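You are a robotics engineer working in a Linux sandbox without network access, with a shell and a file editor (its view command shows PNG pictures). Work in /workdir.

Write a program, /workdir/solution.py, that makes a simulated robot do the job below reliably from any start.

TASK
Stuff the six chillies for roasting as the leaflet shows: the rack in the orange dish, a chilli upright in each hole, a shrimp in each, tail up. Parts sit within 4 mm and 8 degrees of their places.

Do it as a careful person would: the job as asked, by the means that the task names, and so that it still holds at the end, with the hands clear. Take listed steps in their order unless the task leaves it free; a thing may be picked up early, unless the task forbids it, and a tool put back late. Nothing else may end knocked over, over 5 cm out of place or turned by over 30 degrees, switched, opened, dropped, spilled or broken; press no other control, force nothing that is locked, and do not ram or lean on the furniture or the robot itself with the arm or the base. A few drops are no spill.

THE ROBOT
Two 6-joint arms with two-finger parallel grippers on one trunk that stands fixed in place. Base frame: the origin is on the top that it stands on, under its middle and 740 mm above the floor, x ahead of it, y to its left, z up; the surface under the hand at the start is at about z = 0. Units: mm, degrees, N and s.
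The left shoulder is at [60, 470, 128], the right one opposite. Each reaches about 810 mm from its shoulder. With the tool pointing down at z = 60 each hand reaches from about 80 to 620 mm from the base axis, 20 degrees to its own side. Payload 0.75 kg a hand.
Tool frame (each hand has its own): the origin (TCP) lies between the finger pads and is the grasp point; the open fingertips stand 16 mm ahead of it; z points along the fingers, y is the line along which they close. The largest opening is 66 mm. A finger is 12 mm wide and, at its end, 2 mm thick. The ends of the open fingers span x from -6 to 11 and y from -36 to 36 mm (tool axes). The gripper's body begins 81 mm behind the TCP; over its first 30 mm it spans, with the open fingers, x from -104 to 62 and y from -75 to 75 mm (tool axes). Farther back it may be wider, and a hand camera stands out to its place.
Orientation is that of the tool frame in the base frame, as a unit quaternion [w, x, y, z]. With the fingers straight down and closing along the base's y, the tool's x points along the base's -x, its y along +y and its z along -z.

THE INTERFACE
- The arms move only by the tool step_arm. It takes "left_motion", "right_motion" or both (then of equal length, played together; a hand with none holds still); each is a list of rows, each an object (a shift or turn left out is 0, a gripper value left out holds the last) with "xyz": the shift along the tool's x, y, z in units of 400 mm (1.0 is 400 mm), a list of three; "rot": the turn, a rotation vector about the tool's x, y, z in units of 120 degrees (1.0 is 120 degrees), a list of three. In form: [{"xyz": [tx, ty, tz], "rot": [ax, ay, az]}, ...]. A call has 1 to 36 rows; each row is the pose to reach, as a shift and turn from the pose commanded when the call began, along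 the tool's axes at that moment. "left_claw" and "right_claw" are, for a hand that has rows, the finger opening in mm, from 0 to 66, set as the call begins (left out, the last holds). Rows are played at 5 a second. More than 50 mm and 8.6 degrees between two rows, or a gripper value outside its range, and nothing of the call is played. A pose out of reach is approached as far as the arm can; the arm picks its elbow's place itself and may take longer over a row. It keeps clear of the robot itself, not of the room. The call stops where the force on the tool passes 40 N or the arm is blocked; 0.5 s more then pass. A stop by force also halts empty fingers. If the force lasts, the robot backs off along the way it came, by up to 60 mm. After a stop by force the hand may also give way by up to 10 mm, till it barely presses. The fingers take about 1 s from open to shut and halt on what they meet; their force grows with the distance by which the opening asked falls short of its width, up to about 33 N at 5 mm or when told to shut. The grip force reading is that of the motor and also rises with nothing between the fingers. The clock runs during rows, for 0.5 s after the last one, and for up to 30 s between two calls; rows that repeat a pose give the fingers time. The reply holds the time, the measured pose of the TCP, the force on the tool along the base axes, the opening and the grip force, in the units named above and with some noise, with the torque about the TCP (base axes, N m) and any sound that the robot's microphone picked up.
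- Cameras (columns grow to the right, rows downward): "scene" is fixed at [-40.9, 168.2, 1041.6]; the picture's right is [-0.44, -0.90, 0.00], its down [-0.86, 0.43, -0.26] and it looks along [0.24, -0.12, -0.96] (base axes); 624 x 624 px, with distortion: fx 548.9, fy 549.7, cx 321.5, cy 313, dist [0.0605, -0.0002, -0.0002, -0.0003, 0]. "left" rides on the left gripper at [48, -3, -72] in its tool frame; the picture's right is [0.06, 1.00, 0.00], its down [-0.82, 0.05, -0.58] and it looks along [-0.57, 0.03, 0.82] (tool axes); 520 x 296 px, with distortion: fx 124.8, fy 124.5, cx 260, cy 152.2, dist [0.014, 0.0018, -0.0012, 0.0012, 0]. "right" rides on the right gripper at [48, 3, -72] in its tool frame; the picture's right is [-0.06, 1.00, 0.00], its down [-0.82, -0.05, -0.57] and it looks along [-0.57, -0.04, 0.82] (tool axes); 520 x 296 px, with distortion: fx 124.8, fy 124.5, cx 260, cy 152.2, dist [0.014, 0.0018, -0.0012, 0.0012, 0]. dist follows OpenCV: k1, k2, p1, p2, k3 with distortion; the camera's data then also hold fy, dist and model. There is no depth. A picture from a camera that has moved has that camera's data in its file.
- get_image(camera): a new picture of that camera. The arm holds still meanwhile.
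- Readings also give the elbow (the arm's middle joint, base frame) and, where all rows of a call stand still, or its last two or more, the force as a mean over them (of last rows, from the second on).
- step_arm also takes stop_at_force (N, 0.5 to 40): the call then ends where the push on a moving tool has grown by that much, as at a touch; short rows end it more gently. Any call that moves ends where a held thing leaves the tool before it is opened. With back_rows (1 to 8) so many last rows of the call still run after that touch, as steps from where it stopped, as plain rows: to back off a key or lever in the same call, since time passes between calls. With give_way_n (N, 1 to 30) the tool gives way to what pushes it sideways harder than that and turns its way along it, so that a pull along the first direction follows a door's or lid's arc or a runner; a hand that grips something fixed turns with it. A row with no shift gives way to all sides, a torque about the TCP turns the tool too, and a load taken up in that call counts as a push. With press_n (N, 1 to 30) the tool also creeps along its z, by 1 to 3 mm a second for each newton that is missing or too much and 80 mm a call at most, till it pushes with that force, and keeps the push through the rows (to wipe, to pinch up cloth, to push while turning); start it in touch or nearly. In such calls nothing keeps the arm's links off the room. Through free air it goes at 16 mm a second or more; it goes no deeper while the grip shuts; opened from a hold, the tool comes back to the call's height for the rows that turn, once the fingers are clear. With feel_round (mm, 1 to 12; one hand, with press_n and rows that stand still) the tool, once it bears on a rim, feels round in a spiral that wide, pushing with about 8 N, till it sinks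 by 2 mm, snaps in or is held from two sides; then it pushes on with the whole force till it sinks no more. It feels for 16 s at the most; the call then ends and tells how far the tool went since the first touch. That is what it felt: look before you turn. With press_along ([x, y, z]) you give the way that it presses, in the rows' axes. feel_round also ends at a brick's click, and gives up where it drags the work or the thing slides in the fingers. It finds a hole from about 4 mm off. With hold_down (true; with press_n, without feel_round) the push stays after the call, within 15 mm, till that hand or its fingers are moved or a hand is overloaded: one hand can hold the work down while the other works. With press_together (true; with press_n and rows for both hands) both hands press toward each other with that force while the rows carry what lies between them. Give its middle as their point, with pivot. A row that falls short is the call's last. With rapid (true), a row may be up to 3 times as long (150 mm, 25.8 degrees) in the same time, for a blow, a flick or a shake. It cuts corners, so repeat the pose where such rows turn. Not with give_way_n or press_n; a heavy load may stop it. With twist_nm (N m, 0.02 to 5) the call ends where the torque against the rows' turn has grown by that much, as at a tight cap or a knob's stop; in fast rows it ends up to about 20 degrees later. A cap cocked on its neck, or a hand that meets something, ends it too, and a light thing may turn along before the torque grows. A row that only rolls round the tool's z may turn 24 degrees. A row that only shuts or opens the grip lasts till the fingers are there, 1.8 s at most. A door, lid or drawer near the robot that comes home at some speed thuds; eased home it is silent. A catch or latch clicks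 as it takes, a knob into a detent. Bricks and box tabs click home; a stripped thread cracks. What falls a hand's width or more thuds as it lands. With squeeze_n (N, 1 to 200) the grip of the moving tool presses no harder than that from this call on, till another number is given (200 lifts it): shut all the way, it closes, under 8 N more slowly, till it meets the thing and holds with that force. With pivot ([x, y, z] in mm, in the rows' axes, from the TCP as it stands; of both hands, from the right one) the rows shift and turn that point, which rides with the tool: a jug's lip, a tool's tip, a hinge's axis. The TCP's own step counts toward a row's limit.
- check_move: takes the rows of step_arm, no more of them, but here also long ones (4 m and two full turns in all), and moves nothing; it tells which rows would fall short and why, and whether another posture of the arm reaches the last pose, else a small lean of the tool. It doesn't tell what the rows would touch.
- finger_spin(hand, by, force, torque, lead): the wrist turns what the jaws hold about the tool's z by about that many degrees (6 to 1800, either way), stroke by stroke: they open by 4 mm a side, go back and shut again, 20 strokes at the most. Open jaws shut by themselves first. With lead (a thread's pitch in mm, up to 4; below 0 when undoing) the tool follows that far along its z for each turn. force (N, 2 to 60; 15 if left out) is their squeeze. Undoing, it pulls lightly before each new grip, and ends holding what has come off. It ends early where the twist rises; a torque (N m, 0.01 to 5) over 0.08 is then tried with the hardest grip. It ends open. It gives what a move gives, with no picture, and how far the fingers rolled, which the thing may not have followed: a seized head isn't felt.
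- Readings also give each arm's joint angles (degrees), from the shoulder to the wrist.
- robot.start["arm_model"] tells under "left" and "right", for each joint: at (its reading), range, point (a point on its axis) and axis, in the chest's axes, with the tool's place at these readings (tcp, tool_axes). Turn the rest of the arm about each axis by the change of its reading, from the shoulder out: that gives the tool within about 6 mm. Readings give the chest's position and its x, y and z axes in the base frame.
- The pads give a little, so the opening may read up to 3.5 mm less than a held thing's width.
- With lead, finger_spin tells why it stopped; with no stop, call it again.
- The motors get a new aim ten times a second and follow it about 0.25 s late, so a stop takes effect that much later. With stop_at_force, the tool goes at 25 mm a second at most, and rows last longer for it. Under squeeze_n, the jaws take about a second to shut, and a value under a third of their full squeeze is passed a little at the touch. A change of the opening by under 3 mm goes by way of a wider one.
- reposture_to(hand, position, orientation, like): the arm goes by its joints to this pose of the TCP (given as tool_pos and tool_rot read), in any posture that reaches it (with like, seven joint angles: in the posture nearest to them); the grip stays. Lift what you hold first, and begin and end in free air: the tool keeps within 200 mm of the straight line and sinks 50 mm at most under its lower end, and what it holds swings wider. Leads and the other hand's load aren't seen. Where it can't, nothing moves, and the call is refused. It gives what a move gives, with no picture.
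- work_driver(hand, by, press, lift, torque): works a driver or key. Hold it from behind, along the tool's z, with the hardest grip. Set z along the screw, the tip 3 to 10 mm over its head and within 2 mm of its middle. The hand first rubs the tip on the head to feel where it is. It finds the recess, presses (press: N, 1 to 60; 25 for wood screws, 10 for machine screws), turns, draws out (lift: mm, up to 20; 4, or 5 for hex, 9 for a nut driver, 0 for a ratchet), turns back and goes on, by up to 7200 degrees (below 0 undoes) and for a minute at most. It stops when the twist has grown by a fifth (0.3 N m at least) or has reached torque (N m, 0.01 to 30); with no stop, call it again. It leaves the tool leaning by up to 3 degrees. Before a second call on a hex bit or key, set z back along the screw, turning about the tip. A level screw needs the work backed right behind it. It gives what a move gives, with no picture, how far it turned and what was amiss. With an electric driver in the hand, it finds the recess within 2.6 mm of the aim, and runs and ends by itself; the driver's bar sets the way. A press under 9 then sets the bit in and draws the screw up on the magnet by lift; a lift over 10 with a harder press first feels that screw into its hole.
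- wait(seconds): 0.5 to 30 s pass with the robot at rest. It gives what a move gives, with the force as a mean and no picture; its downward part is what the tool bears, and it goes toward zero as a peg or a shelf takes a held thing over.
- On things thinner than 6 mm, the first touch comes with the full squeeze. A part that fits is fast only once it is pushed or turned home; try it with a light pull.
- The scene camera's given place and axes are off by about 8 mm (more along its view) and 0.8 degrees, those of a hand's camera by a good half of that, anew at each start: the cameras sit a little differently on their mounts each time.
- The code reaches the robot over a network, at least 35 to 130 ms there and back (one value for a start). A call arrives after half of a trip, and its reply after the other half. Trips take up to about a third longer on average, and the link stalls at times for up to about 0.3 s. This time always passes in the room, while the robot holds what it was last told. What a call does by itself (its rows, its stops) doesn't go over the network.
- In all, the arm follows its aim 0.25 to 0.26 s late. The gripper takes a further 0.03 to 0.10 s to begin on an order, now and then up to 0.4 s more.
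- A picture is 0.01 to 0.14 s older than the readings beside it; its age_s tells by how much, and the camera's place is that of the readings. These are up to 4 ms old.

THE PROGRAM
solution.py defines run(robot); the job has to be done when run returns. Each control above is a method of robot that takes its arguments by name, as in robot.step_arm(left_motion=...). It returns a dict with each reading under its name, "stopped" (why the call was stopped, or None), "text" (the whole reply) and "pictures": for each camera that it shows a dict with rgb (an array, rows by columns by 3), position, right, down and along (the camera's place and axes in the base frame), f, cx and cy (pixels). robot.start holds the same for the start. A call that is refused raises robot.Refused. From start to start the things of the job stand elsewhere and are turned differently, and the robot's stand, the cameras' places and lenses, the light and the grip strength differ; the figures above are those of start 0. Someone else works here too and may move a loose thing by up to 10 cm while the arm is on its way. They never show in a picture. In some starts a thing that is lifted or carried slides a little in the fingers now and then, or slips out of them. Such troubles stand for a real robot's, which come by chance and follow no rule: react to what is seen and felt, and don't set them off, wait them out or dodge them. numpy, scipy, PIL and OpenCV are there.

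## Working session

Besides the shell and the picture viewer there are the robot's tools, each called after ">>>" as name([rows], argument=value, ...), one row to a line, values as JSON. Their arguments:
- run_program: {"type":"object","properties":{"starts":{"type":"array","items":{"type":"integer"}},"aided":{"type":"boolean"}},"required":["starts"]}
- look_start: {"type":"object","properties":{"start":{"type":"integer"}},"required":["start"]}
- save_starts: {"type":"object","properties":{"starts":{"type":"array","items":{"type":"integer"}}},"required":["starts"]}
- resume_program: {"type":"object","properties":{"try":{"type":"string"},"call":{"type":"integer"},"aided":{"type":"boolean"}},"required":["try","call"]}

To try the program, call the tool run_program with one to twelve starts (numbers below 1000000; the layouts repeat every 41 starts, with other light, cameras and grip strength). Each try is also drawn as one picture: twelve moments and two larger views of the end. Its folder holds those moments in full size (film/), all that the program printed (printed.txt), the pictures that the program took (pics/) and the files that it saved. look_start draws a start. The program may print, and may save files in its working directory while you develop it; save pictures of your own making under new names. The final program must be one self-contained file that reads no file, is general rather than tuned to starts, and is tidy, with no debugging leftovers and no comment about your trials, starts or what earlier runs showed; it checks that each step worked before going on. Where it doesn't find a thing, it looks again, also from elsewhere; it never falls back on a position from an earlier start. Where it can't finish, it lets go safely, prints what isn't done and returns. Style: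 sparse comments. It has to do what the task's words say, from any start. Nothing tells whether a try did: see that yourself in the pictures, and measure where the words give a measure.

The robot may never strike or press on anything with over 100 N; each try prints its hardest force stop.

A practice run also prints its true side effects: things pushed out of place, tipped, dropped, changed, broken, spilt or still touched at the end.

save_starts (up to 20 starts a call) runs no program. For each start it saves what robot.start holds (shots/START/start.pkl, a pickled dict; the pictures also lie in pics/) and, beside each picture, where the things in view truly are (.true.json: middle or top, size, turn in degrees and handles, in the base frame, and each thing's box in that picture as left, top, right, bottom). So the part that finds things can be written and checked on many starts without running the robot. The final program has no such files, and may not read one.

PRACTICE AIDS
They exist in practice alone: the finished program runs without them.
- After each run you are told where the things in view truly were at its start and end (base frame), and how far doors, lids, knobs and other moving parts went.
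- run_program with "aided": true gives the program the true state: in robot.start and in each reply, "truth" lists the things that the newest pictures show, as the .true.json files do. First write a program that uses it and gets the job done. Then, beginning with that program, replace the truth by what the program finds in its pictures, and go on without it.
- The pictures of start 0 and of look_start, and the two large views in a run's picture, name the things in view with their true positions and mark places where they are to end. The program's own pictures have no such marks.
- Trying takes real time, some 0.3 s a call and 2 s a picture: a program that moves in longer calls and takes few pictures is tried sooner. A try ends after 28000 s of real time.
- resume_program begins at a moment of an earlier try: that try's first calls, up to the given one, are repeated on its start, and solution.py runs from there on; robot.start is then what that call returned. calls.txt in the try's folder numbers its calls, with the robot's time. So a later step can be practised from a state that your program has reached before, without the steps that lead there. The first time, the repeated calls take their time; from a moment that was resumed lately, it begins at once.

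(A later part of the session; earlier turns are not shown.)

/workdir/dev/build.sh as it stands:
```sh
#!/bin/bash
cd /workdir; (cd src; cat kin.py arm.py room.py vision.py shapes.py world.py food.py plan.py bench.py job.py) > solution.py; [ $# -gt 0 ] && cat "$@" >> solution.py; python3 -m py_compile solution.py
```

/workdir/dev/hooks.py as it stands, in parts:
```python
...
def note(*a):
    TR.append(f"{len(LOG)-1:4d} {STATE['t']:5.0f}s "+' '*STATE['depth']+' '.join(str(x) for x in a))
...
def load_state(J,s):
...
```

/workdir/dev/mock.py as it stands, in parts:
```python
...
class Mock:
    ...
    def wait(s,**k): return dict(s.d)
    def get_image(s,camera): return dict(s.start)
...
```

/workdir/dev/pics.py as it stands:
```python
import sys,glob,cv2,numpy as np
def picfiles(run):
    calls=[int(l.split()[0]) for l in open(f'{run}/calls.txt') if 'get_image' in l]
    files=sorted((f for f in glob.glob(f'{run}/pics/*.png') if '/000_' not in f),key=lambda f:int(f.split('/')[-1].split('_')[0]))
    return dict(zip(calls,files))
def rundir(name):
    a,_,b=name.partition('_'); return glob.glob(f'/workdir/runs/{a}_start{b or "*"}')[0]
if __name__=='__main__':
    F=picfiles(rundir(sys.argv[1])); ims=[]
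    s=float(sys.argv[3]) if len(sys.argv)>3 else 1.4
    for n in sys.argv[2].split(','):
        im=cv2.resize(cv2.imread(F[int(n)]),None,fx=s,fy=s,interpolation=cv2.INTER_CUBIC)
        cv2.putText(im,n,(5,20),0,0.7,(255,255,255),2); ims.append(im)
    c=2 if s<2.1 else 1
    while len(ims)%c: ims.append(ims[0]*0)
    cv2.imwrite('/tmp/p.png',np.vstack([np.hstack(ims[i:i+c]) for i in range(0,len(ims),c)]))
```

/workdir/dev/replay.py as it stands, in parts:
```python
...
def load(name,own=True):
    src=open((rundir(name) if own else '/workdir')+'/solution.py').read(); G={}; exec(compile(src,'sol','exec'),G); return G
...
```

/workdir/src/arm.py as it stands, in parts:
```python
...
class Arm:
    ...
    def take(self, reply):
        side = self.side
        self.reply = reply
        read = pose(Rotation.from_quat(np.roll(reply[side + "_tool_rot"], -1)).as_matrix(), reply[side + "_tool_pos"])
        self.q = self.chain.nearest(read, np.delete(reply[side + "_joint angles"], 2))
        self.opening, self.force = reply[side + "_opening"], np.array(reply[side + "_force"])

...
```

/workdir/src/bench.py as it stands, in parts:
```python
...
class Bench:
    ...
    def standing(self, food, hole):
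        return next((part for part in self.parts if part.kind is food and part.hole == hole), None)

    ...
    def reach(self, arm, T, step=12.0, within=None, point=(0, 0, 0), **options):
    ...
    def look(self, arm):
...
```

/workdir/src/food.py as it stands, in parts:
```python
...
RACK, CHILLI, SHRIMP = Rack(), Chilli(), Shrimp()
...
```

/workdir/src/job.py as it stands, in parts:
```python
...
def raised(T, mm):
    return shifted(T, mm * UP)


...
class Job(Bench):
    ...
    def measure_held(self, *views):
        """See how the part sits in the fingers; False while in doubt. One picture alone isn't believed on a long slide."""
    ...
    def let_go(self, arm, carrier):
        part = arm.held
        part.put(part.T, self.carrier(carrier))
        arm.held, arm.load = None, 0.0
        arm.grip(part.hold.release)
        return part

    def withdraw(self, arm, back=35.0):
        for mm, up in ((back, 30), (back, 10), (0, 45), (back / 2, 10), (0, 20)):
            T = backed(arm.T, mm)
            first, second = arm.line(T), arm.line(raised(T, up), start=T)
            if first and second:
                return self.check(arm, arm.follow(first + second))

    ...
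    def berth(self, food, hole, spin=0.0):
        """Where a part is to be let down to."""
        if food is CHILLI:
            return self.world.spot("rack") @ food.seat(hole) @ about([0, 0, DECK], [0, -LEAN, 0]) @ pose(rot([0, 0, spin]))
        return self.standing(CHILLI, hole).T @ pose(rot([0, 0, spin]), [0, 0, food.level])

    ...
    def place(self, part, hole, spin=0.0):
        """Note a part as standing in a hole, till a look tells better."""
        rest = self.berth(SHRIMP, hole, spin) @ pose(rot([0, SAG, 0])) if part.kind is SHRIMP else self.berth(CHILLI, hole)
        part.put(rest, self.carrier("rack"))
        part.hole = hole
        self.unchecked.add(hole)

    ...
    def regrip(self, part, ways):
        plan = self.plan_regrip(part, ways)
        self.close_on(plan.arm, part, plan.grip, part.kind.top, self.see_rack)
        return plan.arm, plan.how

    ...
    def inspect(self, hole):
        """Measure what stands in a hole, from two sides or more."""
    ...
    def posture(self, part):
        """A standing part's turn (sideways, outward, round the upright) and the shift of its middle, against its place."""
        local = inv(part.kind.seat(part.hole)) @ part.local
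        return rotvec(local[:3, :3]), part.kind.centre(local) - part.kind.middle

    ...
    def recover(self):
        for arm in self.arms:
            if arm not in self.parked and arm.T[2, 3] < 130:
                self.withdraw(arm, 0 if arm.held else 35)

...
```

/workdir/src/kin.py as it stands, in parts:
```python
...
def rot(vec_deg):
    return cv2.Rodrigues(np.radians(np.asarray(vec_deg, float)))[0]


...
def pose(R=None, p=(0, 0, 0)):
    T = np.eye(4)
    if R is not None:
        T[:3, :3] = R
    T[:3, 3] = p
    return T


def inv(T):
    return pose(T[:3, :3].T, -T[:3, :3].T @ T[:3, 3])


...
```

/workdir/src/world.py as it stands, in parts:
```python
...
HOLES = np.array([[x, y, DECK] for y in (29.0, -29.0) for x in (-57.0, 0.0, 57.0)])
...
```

```bash
cd /workdir; ls runs/021_start17 runs/021_start17/film; tail -5 runs/021_start17/printed.txt; grep -n "fill shrimp" runs/021_start17/trace.txt; sed -n '/fill shrimp/,$p' runs/021_start17/trace.txt | head -120 | cut -c1-190
```

```text
runs/021_start17:
calls.txt
film
film.png
log.pkl
marks.pkl
pics
printed.txt
snaps.pkl
solution.py
trace.txt

runs/021_start17/film:
00_0s.png
01_61s.png
02_106s.png
03_182s.png
04_257s.png
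05_408s.png
06_567s.png
07_838s.png
08_987s.png
09_1219s.png
10_1425s.png
11_1690s.png
Setback: the left arm has no clear way.
calls 878 t 1690.1
466: 312   581s fill shrimp 0
586: 386   732s fill shrimp 1
736: 483   916s fill shrimp 2
888: 579  1101s fill shrimp 3
1077: 695  1329s fill shrimp 4
1197: 773  1485s fill shrimp 5
 312   581s fill shrimp 0
 312   581s  fetch shrimp 0
 312   581s   search shrimp
 312   581s   plan_fetch Plan(-17,right,<shrimp None [ 253.9 -299.4   16.2]>) 1.2s
 312   581s   close_on right <shrimp None [ 253.9 -299.4   16.2]> @[ 1.3 -6.7 48.8] _ _
 313   586s    travel left [ -1. -22. 114.   3.  88.  -0.] 0.2s
 314   591s    travel right [  7. -17. 155.  63.  45.  63.] 0.2s
 315   591s    look right [ 268.1 -320.1   69.4] sh[-3.   2.5  0.1]  0.0s
 315   591s    review shrimp 6 [ 253.9 -299.7   16.2] err [-3.1  2.3  0.2] tilt 92.0/92 yaw 170/170.0 n71,q0.93,1mm,0d n71,q0.99,0mm,0d n71,q0.90,1mm,0d 0.1s
 316   593s    grip 36 -> 36.3
 317   594s    reach [ 267.4 -319.4   42.3] miss [ 0.7 -0.4 -0.6] F [0.3 0.8 1.7] o 36.3
 320   598s    reach [ 267.4 -319.4   22.3] miss [0.9 0.6 0.3] F [2.2 0.2 8.8] o 35.6
 321   601s    grip 0 12 -> 17.1
 322   603s   reach [ 265.5 -317.9   70.4] miss [-0.8  0.2 -0.5] F [ 0.  -0.7 -1.8] o 17.1
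 323   603s   look right [ 264.5 -317.6   69.9] sh[-4.   2.5  0.1]  0.0s
 323   603s   held True [ 250.1 -300.8   64. ] err [-2.9  1.2  0. ] tilt 93.5/94 yaw 173/175.0 n29,q1.00,3mm,4d n29,q1.00,4mm,6d
 323   603s  deliver right 0
 323   603s   confirm right rack
 323   603s   best_stop Stop(score=-9.078538521569712, hole=0, spin=0, drop=18)
 323   603s   stand right 0 0 18
 324   610s    travel right [ 67.  31.  76.  43.  36. -53.] 0.4s
 325   610s    look right [241.6 126.9 138.2] ra[-1.7  2.2 -0.4]  0.0s
 325   610s    held True [257.8 135.2 124.3] err [0.8 2.2 0.3] tilt 3.0/4 yaw 4/3.0 n28,q0.79,0mm,0d n30,q0.73,3mm,0d
 327   612s    reach [242.5 127.1 133.4] miss [-0.2  0.2 -1. ] F [-2.  -1.6 -0.5] o 17.0
 328   614s    reach [242.5 127.1 117.4] miss [ 0.3 -0.2 -0.5] F [ 0.4 -0.3  0.5] o 17.0
 329   615s    reach [242.5 127.1 103.4] miss [ 0.6 -0.2  0.8] F [0.3 0.2 1.1] o 17.0
 329   615s    release right 0 0
 330   617s     grip 28 -> 27.9
 330   617s     withdraw right
 331   618s   inspect 0
 331   618s    confirm right rack
 332   620s    grip 66 -> 65.8
 333   624s    travel right [ 82.  39.  53. -27.  64.  67.] 0.2s
 334   624s    look right [234.9 120.7 144.5] ra[-1.7  2.3 -0.4]  0.0s
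 335   628s    travel right [ 68.  39.  54.  20.  64. -63.] 0.2s
 336   628s    look right [240.  119.4 141.1] ch[-1.2  1.4  0.1] ra[-1.8  2.2 -0.4]  0.0s
 336   628s  fits n92,q0.78,1mm,19d n92,q0.77,2mm,21d n79,q0.79,4mm,6d n78,q0.78,6mm,7d
 336   628s  stands chilli [241.4 134.9  41. ] err [-1.6  0.9  1. ] tilt 3.4/2 yaw 4/-179.0 posture [-3.4 -0.   0. ] [-0.2  0.4  1. ]
 336   628s  stands shrimp [259.  147.8  70.2] err [-2.   2.8  0.2] tilt 10.7/15 yaw 18/16.0 posture [-10.6   1.5  14.2] [ 0.2 11.7  0.7]
 336   628s  crooked shrimp True [-10.6   1.5  14.2] [ 0.2 11.7  0.7]
 336   628s  turn <shrimp 0 [259.  147.8  70.2]>
 336   628s   regrip <shrimp 0 [259.  147.8  70.2]> _
 336   628s    plan_regrip Plan(-6,left,<shrimp 0 [259.  147.8  70.2]>) 1.5s
 336   628s    close_on left <shrimp 0 [259.  147.8  70.2]> @[ 1.1  0.  60. ] _ _
 337   636s     travel right [  2. -23. 115.  -4.  87.   3.] 0.2s
 338   641s     travel left [  56.   -1.  109.    9.   64. -108.] 0.2s
 339   641s     look left [243.5 147.4 144.9] ra[-1.8  2.2 -0.4] sh  0.1s
 340   643s     grip 32 -> 32.1
 341   644s     reach [242.7 147.9 118.5] miss [ 0.   0.8 -0.5] F [0.6 0.3 1. ] o 32.1
 342   646s     reach [242.7 147.9  98.5] miss [-0.2 -0.2 -0.6] F [0.2 0.3 1.3] o 32.1
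 343   652s     grip 0 15 -> 15.9
 345   655s   reach [241.8 138.4 101.8] miss [-0.4 -0.2  0.5] F [-0.9  1.9 -0.9] o 13.9
 347   657s   reach [241.8 138.2  98.8] miss [0.5 0.2 0.4] F [-0.3 -0.2  0.3] o 13.9
 347   657s   release left 0
 348   659s    grip 30 -> 30.2
 348   659s    withdraw left
 349   660s   inspect 0
 349   660s    confirm left rack
 350   662s    grip 66 -> 66.0
 351   665s    travel left [ 47.  -2. 114.  32.  60. -77.] 0.2s
 352   665s    look left [244.5 142.3 144.6] ra[-1.8  2.2 -0.4] sh  0.0s
 353   670s    travel left [ 73.  -2. 114. -25.  59.  75.] 0.2s
 354   670s    look left [233.9 136.1 144.5] ra[-1.8  2.2 -0.4] sh[-4.   2.4  0.1]  0.1s
 354   670s  fits n93,q0.73,2mm,10d n94,q0.74,2mm,11d n76,q0.78,4mm,5d n76,q0.83,6mm,6d
 354   670s  stands chilli [241.3 135.4  41.7] err [-1.7  2.4  1.7] tilt 2.8/1 yaw 4/-172.0 posture [ 0.8  2.7 -0.1] [0.1 0.4 1.7]
 354   670s  stands shrimp [262.2 141.9  69.9] err [-1.8  2.9  1.9] tilt 7.8/9 yaw 13/13.0 posture [-4.6  6.3  9.6] [3.  5.6 0.4]
 354   670s  crooked shrimp True [-4.6  6.3  9.6] [3.  5.6 0.4]
 354   670s  turn <shrimp 0 [262.2 141.9  69.9]>
 354   670s   regrip <shrimp 0 [262.2 141.9  69.9]> _
 354   670s    plan_regrip Plan(-2,left,<shrimp 0 [262.2 141.9  69.9]>) 1.8s
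 354   670s    close_on left <shrimp 0 [262.2 141.9  69.9]> @[ 1.1  0.  60. ] _ _
 355   678s     travel left [  55.    5.  100.   11.   74. -114.] 0.2s
 356   678s     look left [248.3 140.4 146.6] ra[-1.8  2.2 -0.4] sh  0.1s
 357   680s     grip 32 -> 31.9
 358   681s     reach [248.5 140.8 119.6] miss [-0.1  0.1  0.4] F [ 0.2 -0.8  1.1] o 31.9
 360   683s     reach [248.5 140.8  99.6] miss [-0.3  0.1 -0.5] F [-0.2  2.   0.1] o 31.9
 361   686s     grip 0 15 -> 13.7
 362   687s   reach [245.4 135.1 103.5] miss [ 0.4  0.2 -0. ] F [-1.5  2.4 -0.3] o 13.7
 365   690s   reach [245.4 134.9 100.5] miss [-0.4  0.8 -0.4] F [-0.6  2.2  0.4] o 13.7
 365   690s   release left 0
 366   692s    grip 30 -> 29.7
 366   692s    withdraw left
 367   694s   inspect 0
 367   694s    confirm left rack
 368   695s    grip 66 -> 65.7
 369   698s    travel left [ 47.  -2. 114.  32.  60. -77.] 0.2s
 370   698s    look left [245.1 141.2 145.3] ra[-1.8  2.2 -0.4] sh  0.0s
 371   703s    travel left [ 73.  -2. 114. -26.  59.  75.] 0.2s
 372   703s    look left [234.2 136.4 144. ] ra[-1.8  2.2 -0.4] sh[-4.   2.4  0.1]  0.0s
 372   703s  fits n92,q0.83,2mm,1d n92,q0.80,2mm,2d n78,q0.77,1mm,1d n77,q0.79,2mm,2d
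 372   703s  stands chilli [241.3 135.9  41.9] err [-1.7  2.9  1.9] tilt 3.4/2 yaw 4/-174.0 posture [ 1.6  2.9 -0.1] [0.3 0.7 1.9]
 372   703s  stands shrimp [264.2 136.7  69.8] err [-1.8  2.7  2.8] tilt 8.5/9 yaw 4/4.0 posture [0.4 8.5 0.1] [4.8 0.3 0.3]
 372   703s  crooked shrimp False [0.4 8.5 0.1] [4.8 0.3 0.3]
 372   703s  crooked chilli True [ 1.6  2.9 -0.1] [0.3 0.7 1.9]
 372   703s  straighten <chilli 0 [241.7 135.7  49.9]>
 372   703s   regrip <chilli 0 [241.7 135.7  49.9]> _
 372   703s    plan_regrip Plan(0,left,<chilli 0 [241.7 135.7  49.9]>) 0.1s
 372   703s    close_on left <chilli 0 [241.7 135.7  49.9]> @[-4.  0. 73.] _ _
 373   710s     travel left [  59.    9.   99.    5.   76. -117.] 0.2s
 374   710s     look left [239.3 134.7 127.5] ra[-1.9  2.2 -0.4]  0.1s
 375   711s     grip 46 -> 45.8
 376   712s     reach [239.3 134.7  99. ] miss [ 0.8 -0.3  0.6] F [0.6 0.2 1. ] o 45.8
 377   714s     reach [239.3 134.7  79. ] miss [ 0.  -0.2 -0.4] F [ 0.4 -0.5  1.3] o 45.8
 378   717s     grip 0 12 -> 32.3
 379   718s   reach [235.4 134.5  76. ] miss [-0.6  0.3  0.3] F [-0.2 -1.4 -0.3] o 32.3
 379   718s   release left 0
 380   720s    grip 43 -> 43.2
 380   720s    withdraw left
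 381   722s   inspect 0
 381   722s    confirm left rack
 382   723s    grip 66 -> 66.1
 383   727s    travel left [ 47.  -2. 114.  32.  60. -77.] 0.2s
 384   727s    look left [244.1 142.1 144.7] ra[-1.9  2.2 -0.4] sh  0.0s
 385   732s    travel left [ 73.  -2. 114. -25.  59.  75.] 0.2s
 386   732s    look left [234.6 136.  143.9] ra[-1.9  2.3 -0.4] sh[-4.   2.4  0.1]  0.0s
 386   732s  fits n97,q0.85,1mm,4d n96,q0.83,1mm,5d n77,q0.82,4mm,6d n77,q0.86,3mm,5d
 386   732s  stands chilli [241.5 135.4  41.3] err [-2.5  1.4  1.3] tilt 2.7/3 yaw 4/-175.0 posture [-2.4  1.2 -0.1] [0.3 0.7 1.3]
 386   732s  stands shrimp [263.5 138.7  70.5] err [-1.5  2.7  2.5] tilt 7.7/9 yaw 2/2.0 posture [-3.4  6.9 -1.1] [4.3 2.4 1. ]
 386   732s  crooked shrimp False [-3.4  6.9 -1.1] [4.3 2.4 1. ]
 386   732s  crooked chilli False [-2.4  1.2 -0.1] [0.3 0.7 1.3]
```

View /workdir/runs/021_start17/film.png

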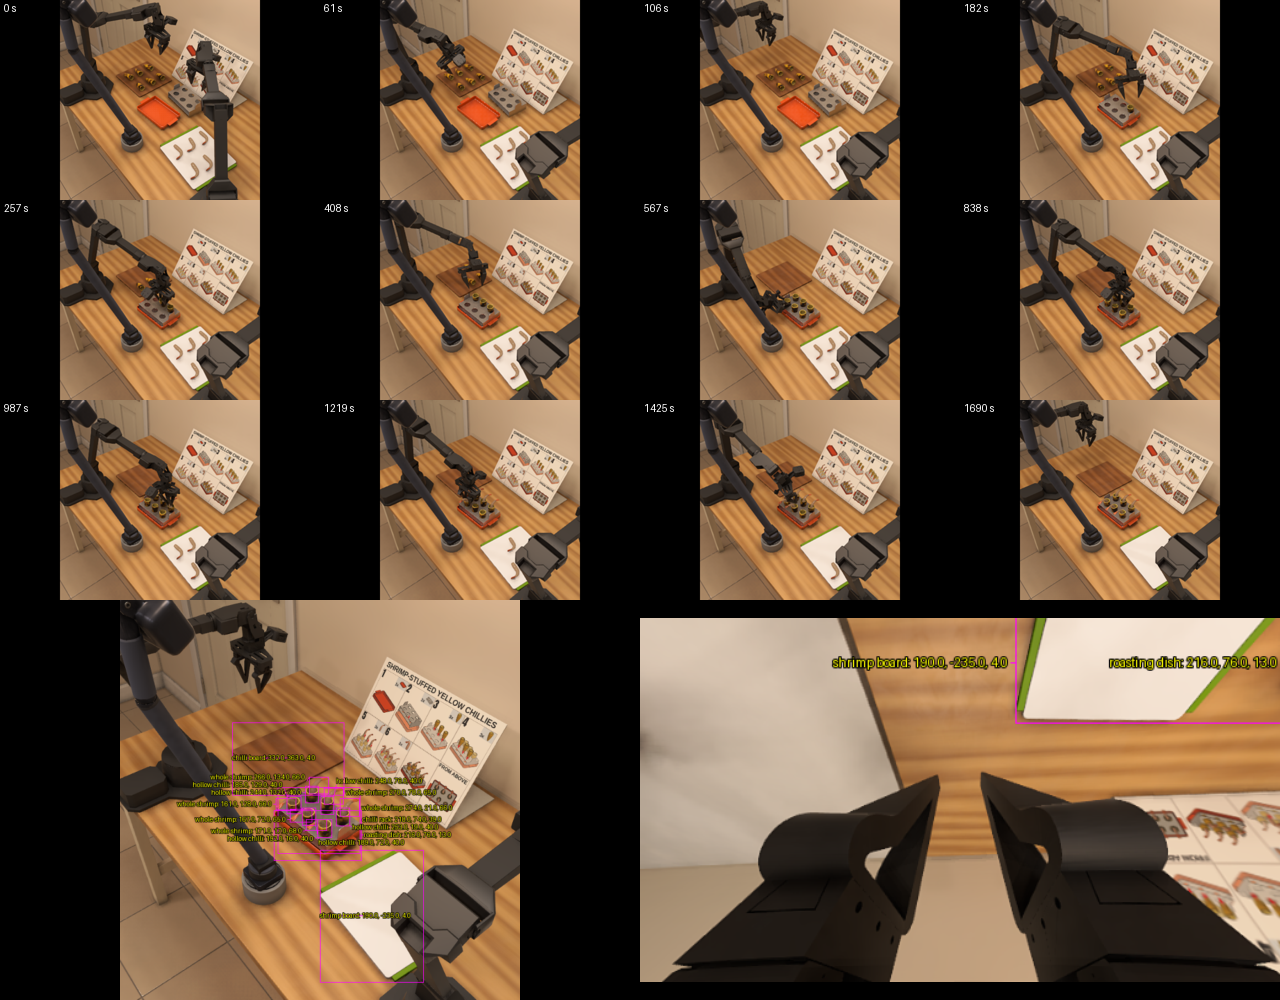

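```bash
cd /workdir; ls start0/pics v | head -60; python3 - <<'E'
import json,glob
for f in glob.glob('/workdir/shots/0/pics/*scene*.true.json')[:1]+glob.glob('/workdir/shots/0/*scene*.true.json')[:1]:
    d=json.load(open(f))
    for t in d if isinstance(d,list) else d.get('things',d): print(t)
E
```

```text
start0/pics:
000_left.json
000_left.png
000_right.json
000_right.png
000_scene.json
000_scene.png

v:
005_start0.png
005_start3.png
005_start38.png
005_start9.png
a.png
b.png
ba0.txt
ba38.txt
ba9.txt
c.png
{'name': 'roasting dish', 'centre': [235.0, 115.0, 13.0], 'size': [228.0, 134.0, 26.0], 'yaw': -82.0, 'tilt': 0, 'foot_top_z': [0.0, 26.0], 'box': [224, 265, 344, 375]}
{'name': 'chilli rack', 'centre': [433.0, 66.0, 35.0], 'size': [186.0, 116.0, 70.0], 'yaw': -85.0, 'tilt': 0, 'foot_top_z': [0.0, 70.0], 'box': [209, 174, 318, 273]}
{'name': 'hollow chilli', 'centre': [201.0, 463.0, 21.0], 'size': [34.0, 33.0, 72.0], 'yaw': -141.0, 'tilt': 81, 'foot_top_z': [-6.0, 47.0], 'box': [103, 396, 141, 430]}
{'name': 'whole shrimp', 'centre': [200.0, -135.0, 16.0], 'size': [53.0, 17.0, 64.0], 'yaw': 175.0, 'tilt': 92, 'foot_top_z': [6.0, 25.0], 'box': [388, 267, 426, 289]}
{'name': 'hollow chilli', 'centre': [213.0, 348.0, 21.0], 'size': [34.0, 33.0, 72.0], 'yaw': -155.0, 'tilt': 81, 'foot_top_z': [-6.0, 47.0], 'box': [159, 366, 198, 393]}
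{'name': 'whole shrimp', 'centre': [174.0, -248.0, 16.0], 'size': [53.0, 17.0, 64.0], 'yaw': 161.0, 'tilt': 92, 'foot_top_z': [6.0, 25.0], 'box': [446, 255, 481, 280]}
{'name': 'hollow chilli', 'centre': [275.0, 471.0, 21.0], 'size': [34.0, 33.0, 72.0], 'yaw': -158.0, 'tilt': 81, 'foot_top_z': [-6.0, 47.0], 'box': [83, 366, 124, 391]}
{'name': 'whole shrimp', 'centre': [272.0, -152.0, 16.0], 'size': [53.0, 17.0, 64.0], 'yaw': 158.0, 'tilt': 92, 'foot_top_z': [6.0, 25.0], 'box': [380, 234, 414, 259]}
{'name': 'hollow chilli', 'centre': [287.0, 356.0, 21.0], 'size': [34.0, 33.0, 72.0], 'yaw': -144.0, 'tilt': 81, 'foot_top_z': [-6.0, 47.0], 'box': [141, 331, 178, 362]}
{'name': 'whole shrimp', 'centre': [246.0, -265.0, 16.0], 'size': [53.0, 17.0, 64.0], 'yaw': 172.0, 'tilt': 92, 'foot_top_z': [6.0, 25.0], 'box': [435, 221, 472, 243]}
{'name': 'hollow chilli', 'centre': [348.0, 479.0, 21.0], 'size': [34.0, 33.0, 72.0], 'yaw': -142.0, 'tilt': 81, 'foot_top_z': [-6.0, 47.0], 'box': [70, 331, 105, 362]}
{'name': 'whole shrimp', 'centre': [344.0, -169.0, 16.0], 'size': [53.0, 17.0, 64.0], 'yaw': 174.0, 'tilt': 92, 'foot_top_z': [6.0, 25.0], 'box': [373, 202, 406, 222]}
{'name': 'hollow chilli', 'centre': [361.0, 364.0, 21.0], 'size': [34.0, 33.0, 72.0], 'yaw': -153.0, 'tilt': 81, 'foot_top_z': [-6.0, 47.0], 'box': [123, 301, 161, 328]}
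{'name': 'whole shrimp', 'centre': [318.0, -282.0, 16.0], 'size': [53.0, 17.0, 64.0], 'yaw': 163.0, 'tilt': 92, 'foot_top_z': [6.0, 25.0], 'box': [425, 190, 460, 213]}
{'name': 'shrimp board', 'centre': [259.0, -208.0, 4.0], 'size': [274.0, 240.0, 8.0], 'yaw': -103.0, 'tilt': 0, 'foot_top_z': [0.0, 8.0], 'box': [347, 190, 507, 311]}
{'name': 'chilli board', 'centre': [281.0, 414.0, 4.0], 'size': [250.0, 240.0, 8.0], 'yaw': -84.0, 'tilt': 0, 'foot_top_z': [0.0, 8.0], 'box': [62, 284, 221, 457]}
```

```bash
cd /workdir; mkdir -p dev/x; cat > dev/x/base.py <<'E'

def truth_of(J,hole,T=None):
    """chilli tilt, chilli out/side, shrimp tilt, spin, centre out/side/z in the true rack frame"""
    T=T or STATE['truth']; r=[t for t in T if t['name']=='chilli rack']
    if r: STATE['rack']=r[0]
    rack=STATE['rack']; a=np.radians(rack['yaw']); X=np.array([np.cos(a),np.sin(a)]); X*=np.sign(-X[1]); Y=np.array([-X[1],X[0]])
    s=1 if hole<3 else -1; H=np.array(rack['centre'][:2])+HOLES[hole][0]*X+HOLES[hole][1]*Y; o=''
    for t in T:
        c=np.array(t['centre'])
        if t['name'][0]=='h' and np.linalg.norm(c[:2]-H)<12: o+=f" C t{t['tilt']} out{(c[:2]-H)@Y*s:.1f} sd{(c[:2]-H)@X:.1f} z{c[2]:.0f} {t['foot_top_z']}"
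    for t in T:
        c=np.array(t['centre']); w=np.radians(t['yaw'])
        if t['name'][0]=='w' and np.linalg.norm(c[:2]-20*np.array([np.cos(w),np.sin(w)])-H)<20:
            spin=(t['yaw']-np.degrees(np.arctan2(*(s*Y)[::-1]))+180)%360-180
            o+=f" | S t{t['tilt']} spin{spin:.0f} out{(c[:2]-H)@Y*s-18:.1f} sd{(c[:2]-H)@X:.1f} z{c[2]:.0f} {t['foot_top_z']}"
    return o
def peek(J,hole,label,cam='scene'):
    J.robot.get_image(camera=cam); line=f"{STATE['t']:.0f}s {label}:{truth_of(J,hole)}"; print(line); note(line)
def resumed(robot,name,call):
    J=Job(robot); load_state(J,pickle.loads(bytes.fromhex(MARK)))
    for a in J.arms: a.take(robot.start)
    for a in J.arms:
        if a not in J.parked: J.look(a)
    return J
E
cat > dev/x/mk.py <<'E'
import sys,pickle,glob,subprocess
run,call,exp=sys.argv[1],int(sys.argv[2]),sys.argv[3]
sys.path.insert(0,'/workdir/dev')
from pics import rundir
M=pickle.load(open(rundir(run)+'/marks.pkl','rb'))
s=M[call]; s['truth']=None
open('/tmp/mark.py','w').write(f'\nMARK="{pickle.dumps(s).hex()}"\n')
subprocess.check_call(['dev/build.sh','dev/hooks.py','/tmp/mark.py','dev/x/base.py',exp],cwd='/workdir')
E
cat > dev/x/e1.py <<'E'

def variant(J,hole,dx,lean,height,label):
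    part=J.standing(SHRIMP,hole)
    arm,_=J.regrip(part,[(0,[J.berth(SHRIMP,hole)])])
    head=part.local[:3,3]
    J.reach(arm,raised(J.berth(SHRIMP,hole),6)@inv(part.local),5,1.2,head)
    ok=J.measure_held(J.look(arm)); head=part.local[:3,3]
    T=J.berth(SHRIMP,hole)@pose(rot([0,lean,0]),[dx,0,0])
    J.reach(arm,raised(T,4)@inv(part.local),3,1.0,head)
    peek(J,hole,label+f' above(seen {ok})',arm.side)
    m=J.reach(arm,raised(T,height)@inv(part.local),2,free=False)
    peek(J,hole,label+f' down miss {m} F{arm.force}',arm.side)
    J.place(J.let_go(arm,'rack'),hole)
    peek(J,hole,label+' open',arm.side)
    J.withdraw(arm)
    J.robot.wait(seconds=30)
    J.inspect(hole)
    line=f"{STATE['t']:.0f}s {label} after:{truth_of(J,hole)} est C{J.posture(J.standing(CHILLI,hole))[0]} S{J.posture(part)[0]}"; print(line); note(line)
def real_run(robot):
    J=resumed(robot,None,None)
    peek(J,0,'begin',[a for a in J.arms if a not in J.parked][0].side)
    for k in range(4):
        robot.wait(seconds=30); peek(J,0,'wait','left')
    for dx,lean,height in [(0,0,0),(0,-3,0),(3,0,0),(3,3,0),(0,0,-5),(3,2,-4),(2,0,-10)]:
        try: variant(J,0,dx,lean,height,f'dx{dx} lean{lean} h{height}')
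        except Setback as e: print('setback',e); J.recover(); J.inspect(0)
E
python3 dev/x/mk.py 021_17 386 dev/x/e1.py && echo ok
```

```text
ok
```

>>> resume_program(try="runs/021_start17", call=386, aided=true)

```text
start 17: the program ran to its end; ended at 888 s after 24 calls; force stops 2, the hardest at 54 N; side effects: none; picture: runs/022_start17/film.png
truly, at the start (base frame, mm): roasting dish middle [216.0, 76.0, 13.0], turned -86.0 degrees; chilli rack middle [385.0, 44.0, 35.0], turned -95.0 degrees; hollow chilli middle [258.0, 421.0, 21.0], turned -147.0 degrees; whole shrimp middle [121.0, -171.0, 16.0], turned -178.0 degrees; hollow chilli middle [258.0, 305.0, 21.0], turned -161.0 degrees; whole shrimp middle [110.0, -287.0, 16.0], turned 168.0 degrees; hollow chilli middle [332.0, 421.0, 21.0], turned -164.0 degrees; whole shrimp middle [195.0, -179.0, 16.0], turned 165.0 degrees; hollow chilli middle [332.0, 305.0, 21.0], turned -150.0 degrees; whole shrimp middle [183.0, -294.0, 16.0], turned 179.0 degrees; hollow chilli middle [406.0, 422.0, 21.0], turned -148.0 degrees; whole shrimp middle [268.0, -186.0, 16.0], turned -179.0 degrees; hollow chilli middle [406.0, 306.0, 21.0], turned -159.0 degrees; whole shrimp middle [257.0, -302.0, 16.0], turned 170.0 degrees; chilli leaflet middle [572.0, 67.0, 133.0], turned -91.0 degrees; shrimp board middle [189.0, -237.0, 4.0], turned -96.0 degrees
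truly, at the end (base frame, mm): roasting dish middle [217.0, 77.0, 13.0], turned -86.0 degrees; chilli rack middle [223.0, 76.0, 39.0], turned -86.0 degrees; hollow chilli middle [256.0, 22.0, 40.0], turned -57.0 degrees; whole shrimp middle [121.0, -171.0, 16.0], turned -178.0 degrees; hollow chilli middle [210.0, 138.0, 60.0], turned 91.0 degrees; whole shrimp middle [109.0, -287.0, 16.0], turned 168.0 degrees; hollow chilli middle [253.0, 78.0, 40.0], turned -50.0 degrees; whole shrimp middle [195.0, -179.0, 16.0], turned 165.0 degrees; hollow chilli middle [141.0, 25.0, 36.0], turned -82.0 degrees; whole shrimp middle [183.0, -294.0, 16.0], turned 179.0 degrees; hollow chilli middle [406.0, 422.0, 21.0], turned -148.0 degrees; whole shrimp middle [268.0, -186.0, 16.0], turned -179.0 degrees; hollow chilli middle [406.0, 306.0, 21.0], turned -159.0 degrees; whole shrimp middle [269.0, 155.0, 49.0], turned 55.0 degrees; chilli board middle [332.0, 363.0, 4.0], turned -90.0 degrees; shrimp board middle [189.0, -237.0, 4.0], turned -96.0 degrees
0s begin: | S t88 spin51 out4.4 sd-18.6 z49 [32.0, 66.0]
762s wait: | S t88 spin51 out4.4 sd-18.6 z49 [32.0, 66.0]
792s wait: | S t88 spin51 out4.4 sd-18.6 z49 [32.0, 66.0]
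823s wait: | S t88 spin51 out4.4 sd-18.6 z49 [32.0, 66.0]
854s wait: | S t88 spin51 out4.4 sd-18.6 z49 [32.0, 66.0]
setback the rack isn't where it was
^^^^^^^^^^^^^^^^^^^^^^^^^^^^^^^
  File "solution.py", line 2039, in g
    try: r=f(self,*a,**k)
           ~^^^^^^^^^^^^^
  File "solution.py", line 1556, in close_on
    refresh(self.look(arm))
    ~~~~~~~^^^^^^^^^^^^^^^^
  File "solution.py", line 1572, in see_rack
    raise Setback("the rack isn't where it was")
<run_path>.Setback: the rack isn't where it was

During handling of the above exception, another exception occurred:

Traceback (most recent call last):
  File "solution.py", line 2121, in run
    try: real_run(Rec(robot))
         ~~~~~~~~^^^^^^^^^^^^
  File "solution.py", line 2177, in real_run
    except Setback as e: print('setback',e); J.recover(); J.inspect(0)
                                                          ~~~~~~~~~^^^
  File "solution.py", line 2039, in g
    try: r=f(self,*a,**k)
           ~^^^^^^^^^^^^^
  File "solution.py", line 2039, in g
    try: r=f(self,*a,**k)
           ~^^^^^^^^^^^^^
  File "solution.py", line 2093, in g
    MARKS[len(LOG)-1]=state_of(J); return f(J,*a)
                                          ~^^^^^^
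  File "solution.py", line 1920, in inspect
    raise Setback("the rack isn't seen")
<run_path>.Setback: the rack isn't seen

calls 25 t 888.2
```

```bash
cd /workdir; grep -n "no clear way" -B12 runs/021_start49/trace.txt | cut -c1-170 | head -60; grep -c "no clear way" runs/021_*/printed.txt
```

```text
345- 227   432s    review chilli 6 [141.  227.4  21.1] err [9.  2.4 0.1] tilt 80.9/81 yaw -124/171.0 n63,q0.87,1mm,0d 0.1s
346- 228   434s    grip 52 -> 52.1
347- 229   435s    reach [123.4 201.3  50.8] miss [-0.7 -1.  -1.4] F [ 0.2 -0.5  0.8] o 52.1
348- 231   438s    reach [123.4 201.3  30.8] miss [-0.1  0.9 -0.5] F [1.1 0.3 1.8] o 52.1
349- 232   441s    grip 0 15 -> 33.8
350- 233   442s   reach [123.9 202.6  78.4] miss [ 0.1 -0.7 -0.1] F [ 0.3  0.3 -3. ] o 33.8
351- 234   442s   look left [124.  201.9  78.3] ch[7.9 0.5 0.2]  0.0s
352- 234   442s   held False [140.9 226.8  68.8] err [ 7.9  1.8 -0.2] tilt 80.8/81 yaw -124/171.0 n48,q0.71,1mm,1d n45,q0.80,9mm,8d
353- 234   442s  deliver left 3
354- 234   442s   confirm left rack
355- 234   442s   best_stop Stop(score=np.float64(-4.514700314297029), hole=3, spin=70, drop=3)
356- 234   442s   stand left 3 70 3
357: 234   442s     SETBACK in travel the left arm has no clear way
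358: 234   442s    SETBACK in stand the left arm has no clear way
359: 234   442s   SETBACK in deliver the left arm has no clear way
360: 234   442s  SETBACK in fill the left arm has no clear way
361- 234   442s recover
362- 234   442s  withdraw left 0
363- 235   444s fill chilli 3
364- 235   444s  deliver left 3
365- 235   444s   confirm left rack
366- 235   444s   best_stop Stop(score=np.float64(-4.514700314297029), hole=3, spin=70, drop=3)
367- 235   444s   stand left 3 70 3
368: 235   444s     SETBACK in travel the left arm has no clear way
369: 235   444s    SETBACK in stand the left arm has no clear way
370: 235   444s   SETBACK in deliver the left arm has no clear way
371: 235   444s  SETBACK in fill the left arm has no clear way
372- 235   444s recover
373- 235   444s  withdraw left 0
374- 236   446s fill chilli 3
375- 236   446s  deliver left 3
376- 236   446s   confirm left rack
377- 236   446s   best_stop Stop(score=np.float64(-4.514700314297029), hole=3, spin=70, drop=3)
378- 236   446s   stand left 3 70 3
379: 236   446s     SETBACK in travel the left arm has no clear way
380: 236   446s    SETBACK in stand the left arm has no clear way
381: 236   446s   SETBACK in deliver the left arm has no clear way
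382: 236   446s  SETBACK in fill the left arm has no clear way
383- 236   446s recover
384- 236   446s fill chilli 3
385- 236   446s  deliver left 3
386- 236   446s   confirm left rack
387- 236   446s   best_stop Stop(score=np.float64(-4.514700314297029), hole=3, spin=70, drop=3)
388- 236   446s   stand left 3 70 3
389: 236   446s     SETBACK in travel the left arm has no clear way
390: 236   446s    SETBACK in stand the left arm has no clear way
391: 236   446s   SETBACK in deliver the left arm has no clear way
392: 236   446s  SETBACK in fill the left arm has no clear way
393- 236   446s recover
394- 236   446s fill chilli 3
395- 236   446s  deliver left 3
396- 236   446s   confirm left rack
397- 236   446s   best_stop Stop(score=np.float64(-4.514700314297029), hole=3, spin=70, drop=3)
398- 236   446s   stand left 3 70 3
399: 236   446s     SETBACK in travel the left arm has no clear way
400: 236   446s    SETBACK in stand the left arm has no clear way
401: 236   446s   SETBACK in deliver the left arm has no clear way
402: 236   446s  SETBACK in fill the left arm has no clear way
runs/021_start17/printed.txt:1
runs/021_start2/printed.txt:5
runs/021_start3/printed.txt:0
runs/021_start47/printed.txt:0
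runs/021_start49/printed.txt:5
runs/021_start5/printed.txt:5
runs/021_start51/printed.txt:5
runs/021_start52/printed.txt:0
```

```bash
cd /workdir; sed -n '/lift_rack/,$p' runs/021_start52/trace.txt | cut -c1-170 | head -50; echo; sed -n '/lift_rack/,$p' runs/021_start47/trace.txt | cut -c1-170 | head -90
```

```text
  49   106s  lift_rack
  49   106s   plan_rack Plan(-3,right,None) 0.2s
  49   106s   close_on right <rack None [410.2  -9.9   0. ]> @[ 3.  -0.  46.4] _ _
  50   112s    travel right [ 51.  49.  38.   4.  90. -23.] 0.2s
  51   112s    look right [408.   -4.7  94.1] ra[-1.   2.9  0.9]  0.1s
  52   113s    grip 48 -> 48.3
  57   119s    reach [410.4  -7.2  66.4] miss [-1.5  0.  -2.6] F [-1.3 -0.9  1.2] o 48.3
  60   122s    reach [410.4  -7.2  46.4] miss [-0.2  0.7 -0.9] F [-2.6 -3.1 -0.7] o 48.3
  61   125s    grip 0 200 -> 28.1
  62   127s   reach [411.   -6.1  95.6] miss [ 0.4 -0.4 -8.1] F [-2.4 -2.8 -4.1] o 28.1
  62   127s  lower_rack right
  63   127s   look right [411.4  -6.4  87.5]  0.0s
  63   127s   held True [410.8  -8.4  75.2] err [-0.2  2.6  0.2] tilt 0.8/1 yaw 81/-100.0 n75,q0.91,2mm,1d n75,q0.88,2mm,1d
  63   127s   peer right dish _
  64   129s    travel right [ 51.  39.  48.   6.  91. -29.] 0.1s
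  65   129s    look right [382.9 -26.3 142.3]  0.0s
  66   130s    travel right [ 51.  42.  32.   6. 103. -28.] 0.1s
  67   130s    look right [386.  -27.7 192.1]  0.1s
  67   130s   locate dish
  68   134s    travel right [61. 20. 63.  3. 87. 68.] 0.2s
  69   134s    look right [285.4 -25.4 226.7] ch[-3.1  2.2  0.3] sh  0.0s
  70   137s    travel right [ 62.  31.  45.   2. 105. 119.] 0.1s
  71   137s    look right [281.7 -25.1 227.4]  0.0s
  72   142s    travel right [66. 28. 49.  2. 93. 23.] 0.1s
  73   142s    look right [265.4  17.6 231.9]  0.0s
  74   145s    travel right [ 34.  -8.  86.   1. 103.  40.] 0.2s
  75   145s    look right [ 317.9 -291.   297.8]  0.0s
  76   148s    travel right [56. 10. 75.  8. 86. 62.] 0.2s
  77   148s    look right [284.5 -80.5 242.8] ch[-3.2  2.2  0.3] sh[2.  1.1 0.6]  0.0s
  78   150s    travel right [ 60.  36.  40. -16.  95.  64.] 0.1s
  79   150s    look right [379.4 -19.9 225. ]  0.0s
  80   155s    travel right [ 36. -16. 107.  14.  81. 131.] 0.2s
  81   155s    look right [ 279.2 -251.4  235. ]  0.0s
  82   161s    travel right [ 69. -23. 120. -18.  78. -11.] 0.1s
  83   161s    look right [ 205.1 -244.3  205.9] ch[-3.2  2.2  0.3]  0.0s
  84   164s    travel right [ 58.  -6. 105.   2.  52.  22.] 0.1s
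  85   164s    look right [ 275.7 -102.   212.8]  0.0s
  86   168s    travel right [-10. -19. 119.  26.  86.  36.] 0.2s
  87   168s    look right [ 311.3 -426.3  200.5]  0.0s
  88   173s    travel right [ 68.  13.  82. -14.  77. 138.] 0.1s
  89   173s    look right [266.6 -60.2 189.8]  0.0s
  90   177s    travel right [ 26. -18.  96.   1. 104.  33.] 0.2s
  91   177s    look right [ 287.8 -349.8  298.5]  0.0s
  92   180s    travel right [54. -3. 91.  8. 83. 60.] 0.1s
  93   180s    look right [ 252.3 -139.4  242.9] ch[-3.2  2.2  0.3] sh[2.  1.1 0.6]  0.0s
  94   182s    travel right [ 59.  17.  70. -16.  84.  67.] 0.2s
  95   182s    look right [348.2 -82.3 224.1] sh  0.0s
  96   186s    travel right [ 28. -27. 116.  15.  85. 124.] 0.1s
  97   186s    look right [ 250.5 -310.9  234.8]  0.0s
  98   192s    travel right [ 59. -24. 119. -11.  86. -22.] 0.2s

  49   102s  lift_rack
  49   102s   plan_rack Plan(0,left,None) 0.2s
  49   102s   close_on left <rack None [434.   88.1   0. ]> @[-3.4  0.  46.1] _ _
  50   107s    travel right [ -1. -23. 115.   2.  88.   0.] 0.2s
  51   112s    travel left [ 46.  39.  58.  -1.  86. 147.] 0.2s
  52   112s    look left [431.5  89.4  94.4] ch di[ 6.  -1.4  0. ] ra[ 5.2 -2.  -0.2]  0.1s
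  53   113s    grip 48 -> 47.9
  54   114s    reach [433.5  91.3  66.1] miss [-1.4 -0.4 -0.6] F [-0.2  0.1  0.8] o 47.9
  56   117s    reach [433.5  91.3  46.1] miss [-0.  -0.1 -0.7] F [-2.4  2.7  0.3] o 47.9
  57   119s    grip 0 200 -> 28.6
  58   121s   reach [434.3  90.5  95.2] miss [1.4 0.3 3.8] F [-0.2 -0.5 -0.7] o 29.1
  58   121s  lower_rack left
  59   121s   look left [435.7  90.7  99. ] di[ 6.  -1.4  0. ]  0.0s
  59   121s   held False [436.4  88.3  86.8] err [ 6.4  8.3 51.8] tilt 0.5/0 yaw -78/-71.0 n83,q0.28,7mm,9d n88,q0.31,7mm,18d
  59   121s   peer left dish _
  60   122s     STOPPED stopped in row 1 (left hand): the held thing left the tool; the commanded pose is now the measured one
  60   122s     lose left
  60   122s     SETBACK in travel the rack left the fingers
  60   122s    SETBACK in peer the rack left the fingers
  60   122s   SETBACK in lower_rack the rack left the fingers
  60   122s  SETBACK in seat_rack the rack left the fingers
  60   122s recover
  60   122s  withdraw left 35
  61   124s seat_rack
  61   124s  confirm left rack dish
  61   124s   locate rack
  62   126s    grip 66 -> 66.1
  63   130s    travel left [41. 29. 49.  0. 94. 41.] 0.1s
  64   130s    look left [457.5 118.5 226. ]  0.0s
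  64   130s    admit rack [434.6  77.5 -70.8] 0.5s
  64   130s  lift_rack
  64   130s   plan_rack Plan(0,left,None) 0.1s
  64   130s   close_on left <rack None [434.6  77.5   0. ]> @[ 3.4 -0.  46.1] _ _
  65   134s    travel left [ 47.  42.  51.  -1.  89. -25.] 0.1s
  66   134s    look left [433.   74.9  87.6] ra[ 6.  -2.   0.1] sh[ 4.4 -1.2 -0.4]  0.0s
  67   135s    grip 48 -> 48.0
  70   139s    reach [436.1  74.8  66.1] miss [1.2 0.2 1.8] F [ 3.9 -4.4 -0.9] o 48.0
  74   143s    reach [436.1  74.8  46.1] miss [-0.2  0.7 -1.8] F [0.  1.3 0.4] o 48.0
  75   145s    grip 0 200 -> 28.4
  76   147s   reach [435.8  76.7  92.2] miss [0.2 0.7 0.6] F [ 1.8 -1.3 -5.3] o 28.0
  76   147s  lower_rack left
  77   147s   look left [436.   77.3  92.8]  0.0s
  77   147s   held True [434.9  79.7  83.2] err [ 5.9 -0.3 -0.8] tilt 0.3/0 yaw -71/-71.0 n75,q0.92,1mm,0d n75,q0.91,1mm,0d
  77   147s   peer left dish _
  78   149s    travel left [ 49.  39.  46.  -1.  98. -42.] 0.1s
  79   149s    look left [412.   70.  150.5]  0.0s
  80   151s    travel left [ 43.  25.  71.  -1.  88. -49.] 0.2s
  81   151s    look left [413.5 149.  148.8] di[ 5.9 -1.3  0. ]  0.0s
  82   153s   travel left [ 60.  16.  95.  -1.  72. -32.] 0.2s
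  83   153s   look left [270.9 110.2  97.7]  0.0s
  83   153s   held True [270.6 112.8  87.9] err [ 5.6 -0.2  0.9] tilt 0.2/1 yaw -91/-91.0 n74,q0.91,0mm,1d n75,q0.88,0mm,0d
  87   157s   reach [272.2 112.1  80.8] miss [-1.1 -0.2 -0.2] F [ 0.4  0.9 -2.1] o 28.1
  88   159s   reach [272.2 112.1  55.8] miss [-0.9 -1.4  0.4] F [-0.4 -0.4 -2. ] o 28.1
  89   159s   look left [271.3 110.8  56.2]  0.0s
  89   159s   held True [271.  113.1  46.3] err [ 6.  -0.9  0.3] tilt 0.3/1 yaw -91/-91.0 n75,q0.85,0mm,0d n75,q0.87,0mm,0d
  91   161s   reach [272.3 112.5  56. ] miss [-0.1 -0.5  1. ] F [ 0.3 -0.3 -5.2] o 28.1
  92   162s   reach [272.3 112.5  47. ] miss [-1.3 -2.2  2.7] F [-2.5  2.3  7.3] o 28.1
  93   163s   reach [270.9 110.3  49.7] miss [-0. -0.  0.] F [-2.6  2.3  9.1] o 28.1
  94   166s   grip 42 -> 42.0
  94   166s   withdraw left 30
  96   169s   grip 66 -> 66.1
  96   169s   peer left dish _ 4
  97   173s    travel left [ 74. -11. 117. -21.  60.  52.] 0.2s
  98   173s    look left [213.1 146.9 173.5] ra[ 5.3 -0.7 -0.2] sh[ 4.4 -1.2 -0.4] DOUBT dish 0.2s
  99   178s    travel left [ 53.  -1. 101.   6.  74. 141.] 0.2s
 100   178s    look left [271.7 156.4 178.1] ch[ 6.2 -3.3 -0.7] ra[ 5.3 -1.2 -0.3] DOUBT dish 0.1s
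 101   179s    travel left [ 53.  -1. 101.   6.  74. 141.] 0.1s
 102   179s    look left [272.2 156.9 179.9] ch[ 6.3 -3.3 -0.7] ra[ 5.3 -1.3 -0.3] DOUBT dish 0.1s
 103   182s    travel left [ 79.  17.  82. -24.  92. 111.] 0.1s
 104   182s    look left [214.9  79.1 171.6] ra[ 5.4 -1.3 -0.3] sh[ 4.4 -1.3 -0.4] DOUBT dish 0.1s
 104   182s   locate dish rack
 105   185s    travel left [53. 17. 67. -0. 98. 53.] 0.1s
 106   185s    look left [329.7 114.2 225.3] sh[ 4.4 -1.4 -0.4] DOUBT dish 0.0s
 106   185s    admit rack [270.2 111.6 -91.3] 0.4s
 107   188s    travel left [ 58.  23.  58.  -0. 101.   8.] 0.1s
 108   188s    look left [306.6  71.7 230. ] ra[ 5.6 -1.2 -0.2] sh[ 4.4 -1.4 -0.4] DOUBT dish 0.0s
 109   192s    travel left [ 52.   8.  81.  -0.  94. 101.] 0.1s
 110   192s    look left [308.4 157.6 227.6] ch[ 6.5 -3.3 -0.7] ra[ 5.6 -1.4 -0.2] DOUBT dish 0.0s
 111   195s    travel left [ 36.  -8.  86.  -1. 105.  35.] 0.1s
 112   195s    look left [315.7 290.1 299.5] ch[ 6.6 -3.2 -0.7] ra[ 5.9 -1.3 -0.3] sh[ 4.4 -1.5 -0.4] DOUBT dish 0.1s
 113   198s    travel left [57. 11. 74.  6. 87. 56.] 0.1s
 114   198s    look left [287.7  82.1 243.7] ra[ 5.9 -1.2 -0.3] sh[ 4.4 -1.5 -0.4] DOUBT dish 0.0s
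 115   200s    travel left [ 61.  36.  40. -18.  97.  58.] 0.1s
 116   200s    look left [380.3  21.2 225.8] sh[ 4.4 -1.4 -0.4] DOUBT dish 0.0s
 117   204s    travel left [ 38. -16. 107.  11.  82. 126.] 0.2s
 118   204s    look left [277.1 249.5 233.6] ch[ 6.6 -3.1 -0.7] ra[ 5.8 -1.3 -0.3] DOUBT dish 0.0s
 119   211s    travel left [ 71. -22. 119. -20.  79. -16.] 0.1s
 120   211s    look left [205.8 243.5 204.2] ra[ 5.9 -1.3 -0.3] sh[ 4.4 -1.5 -0.4] DOUBT dish 0.0s
 121   214s    travel left [ 60.  -1. 106.  -0.  48.  17.] 0.2s
 122   214s    look left [283.6  88.1 180.2] ra[ 5.9 -1.3 -0.3] sh[ 4.4 -1.5 -0.4] DOUBT dish 0.0s
```

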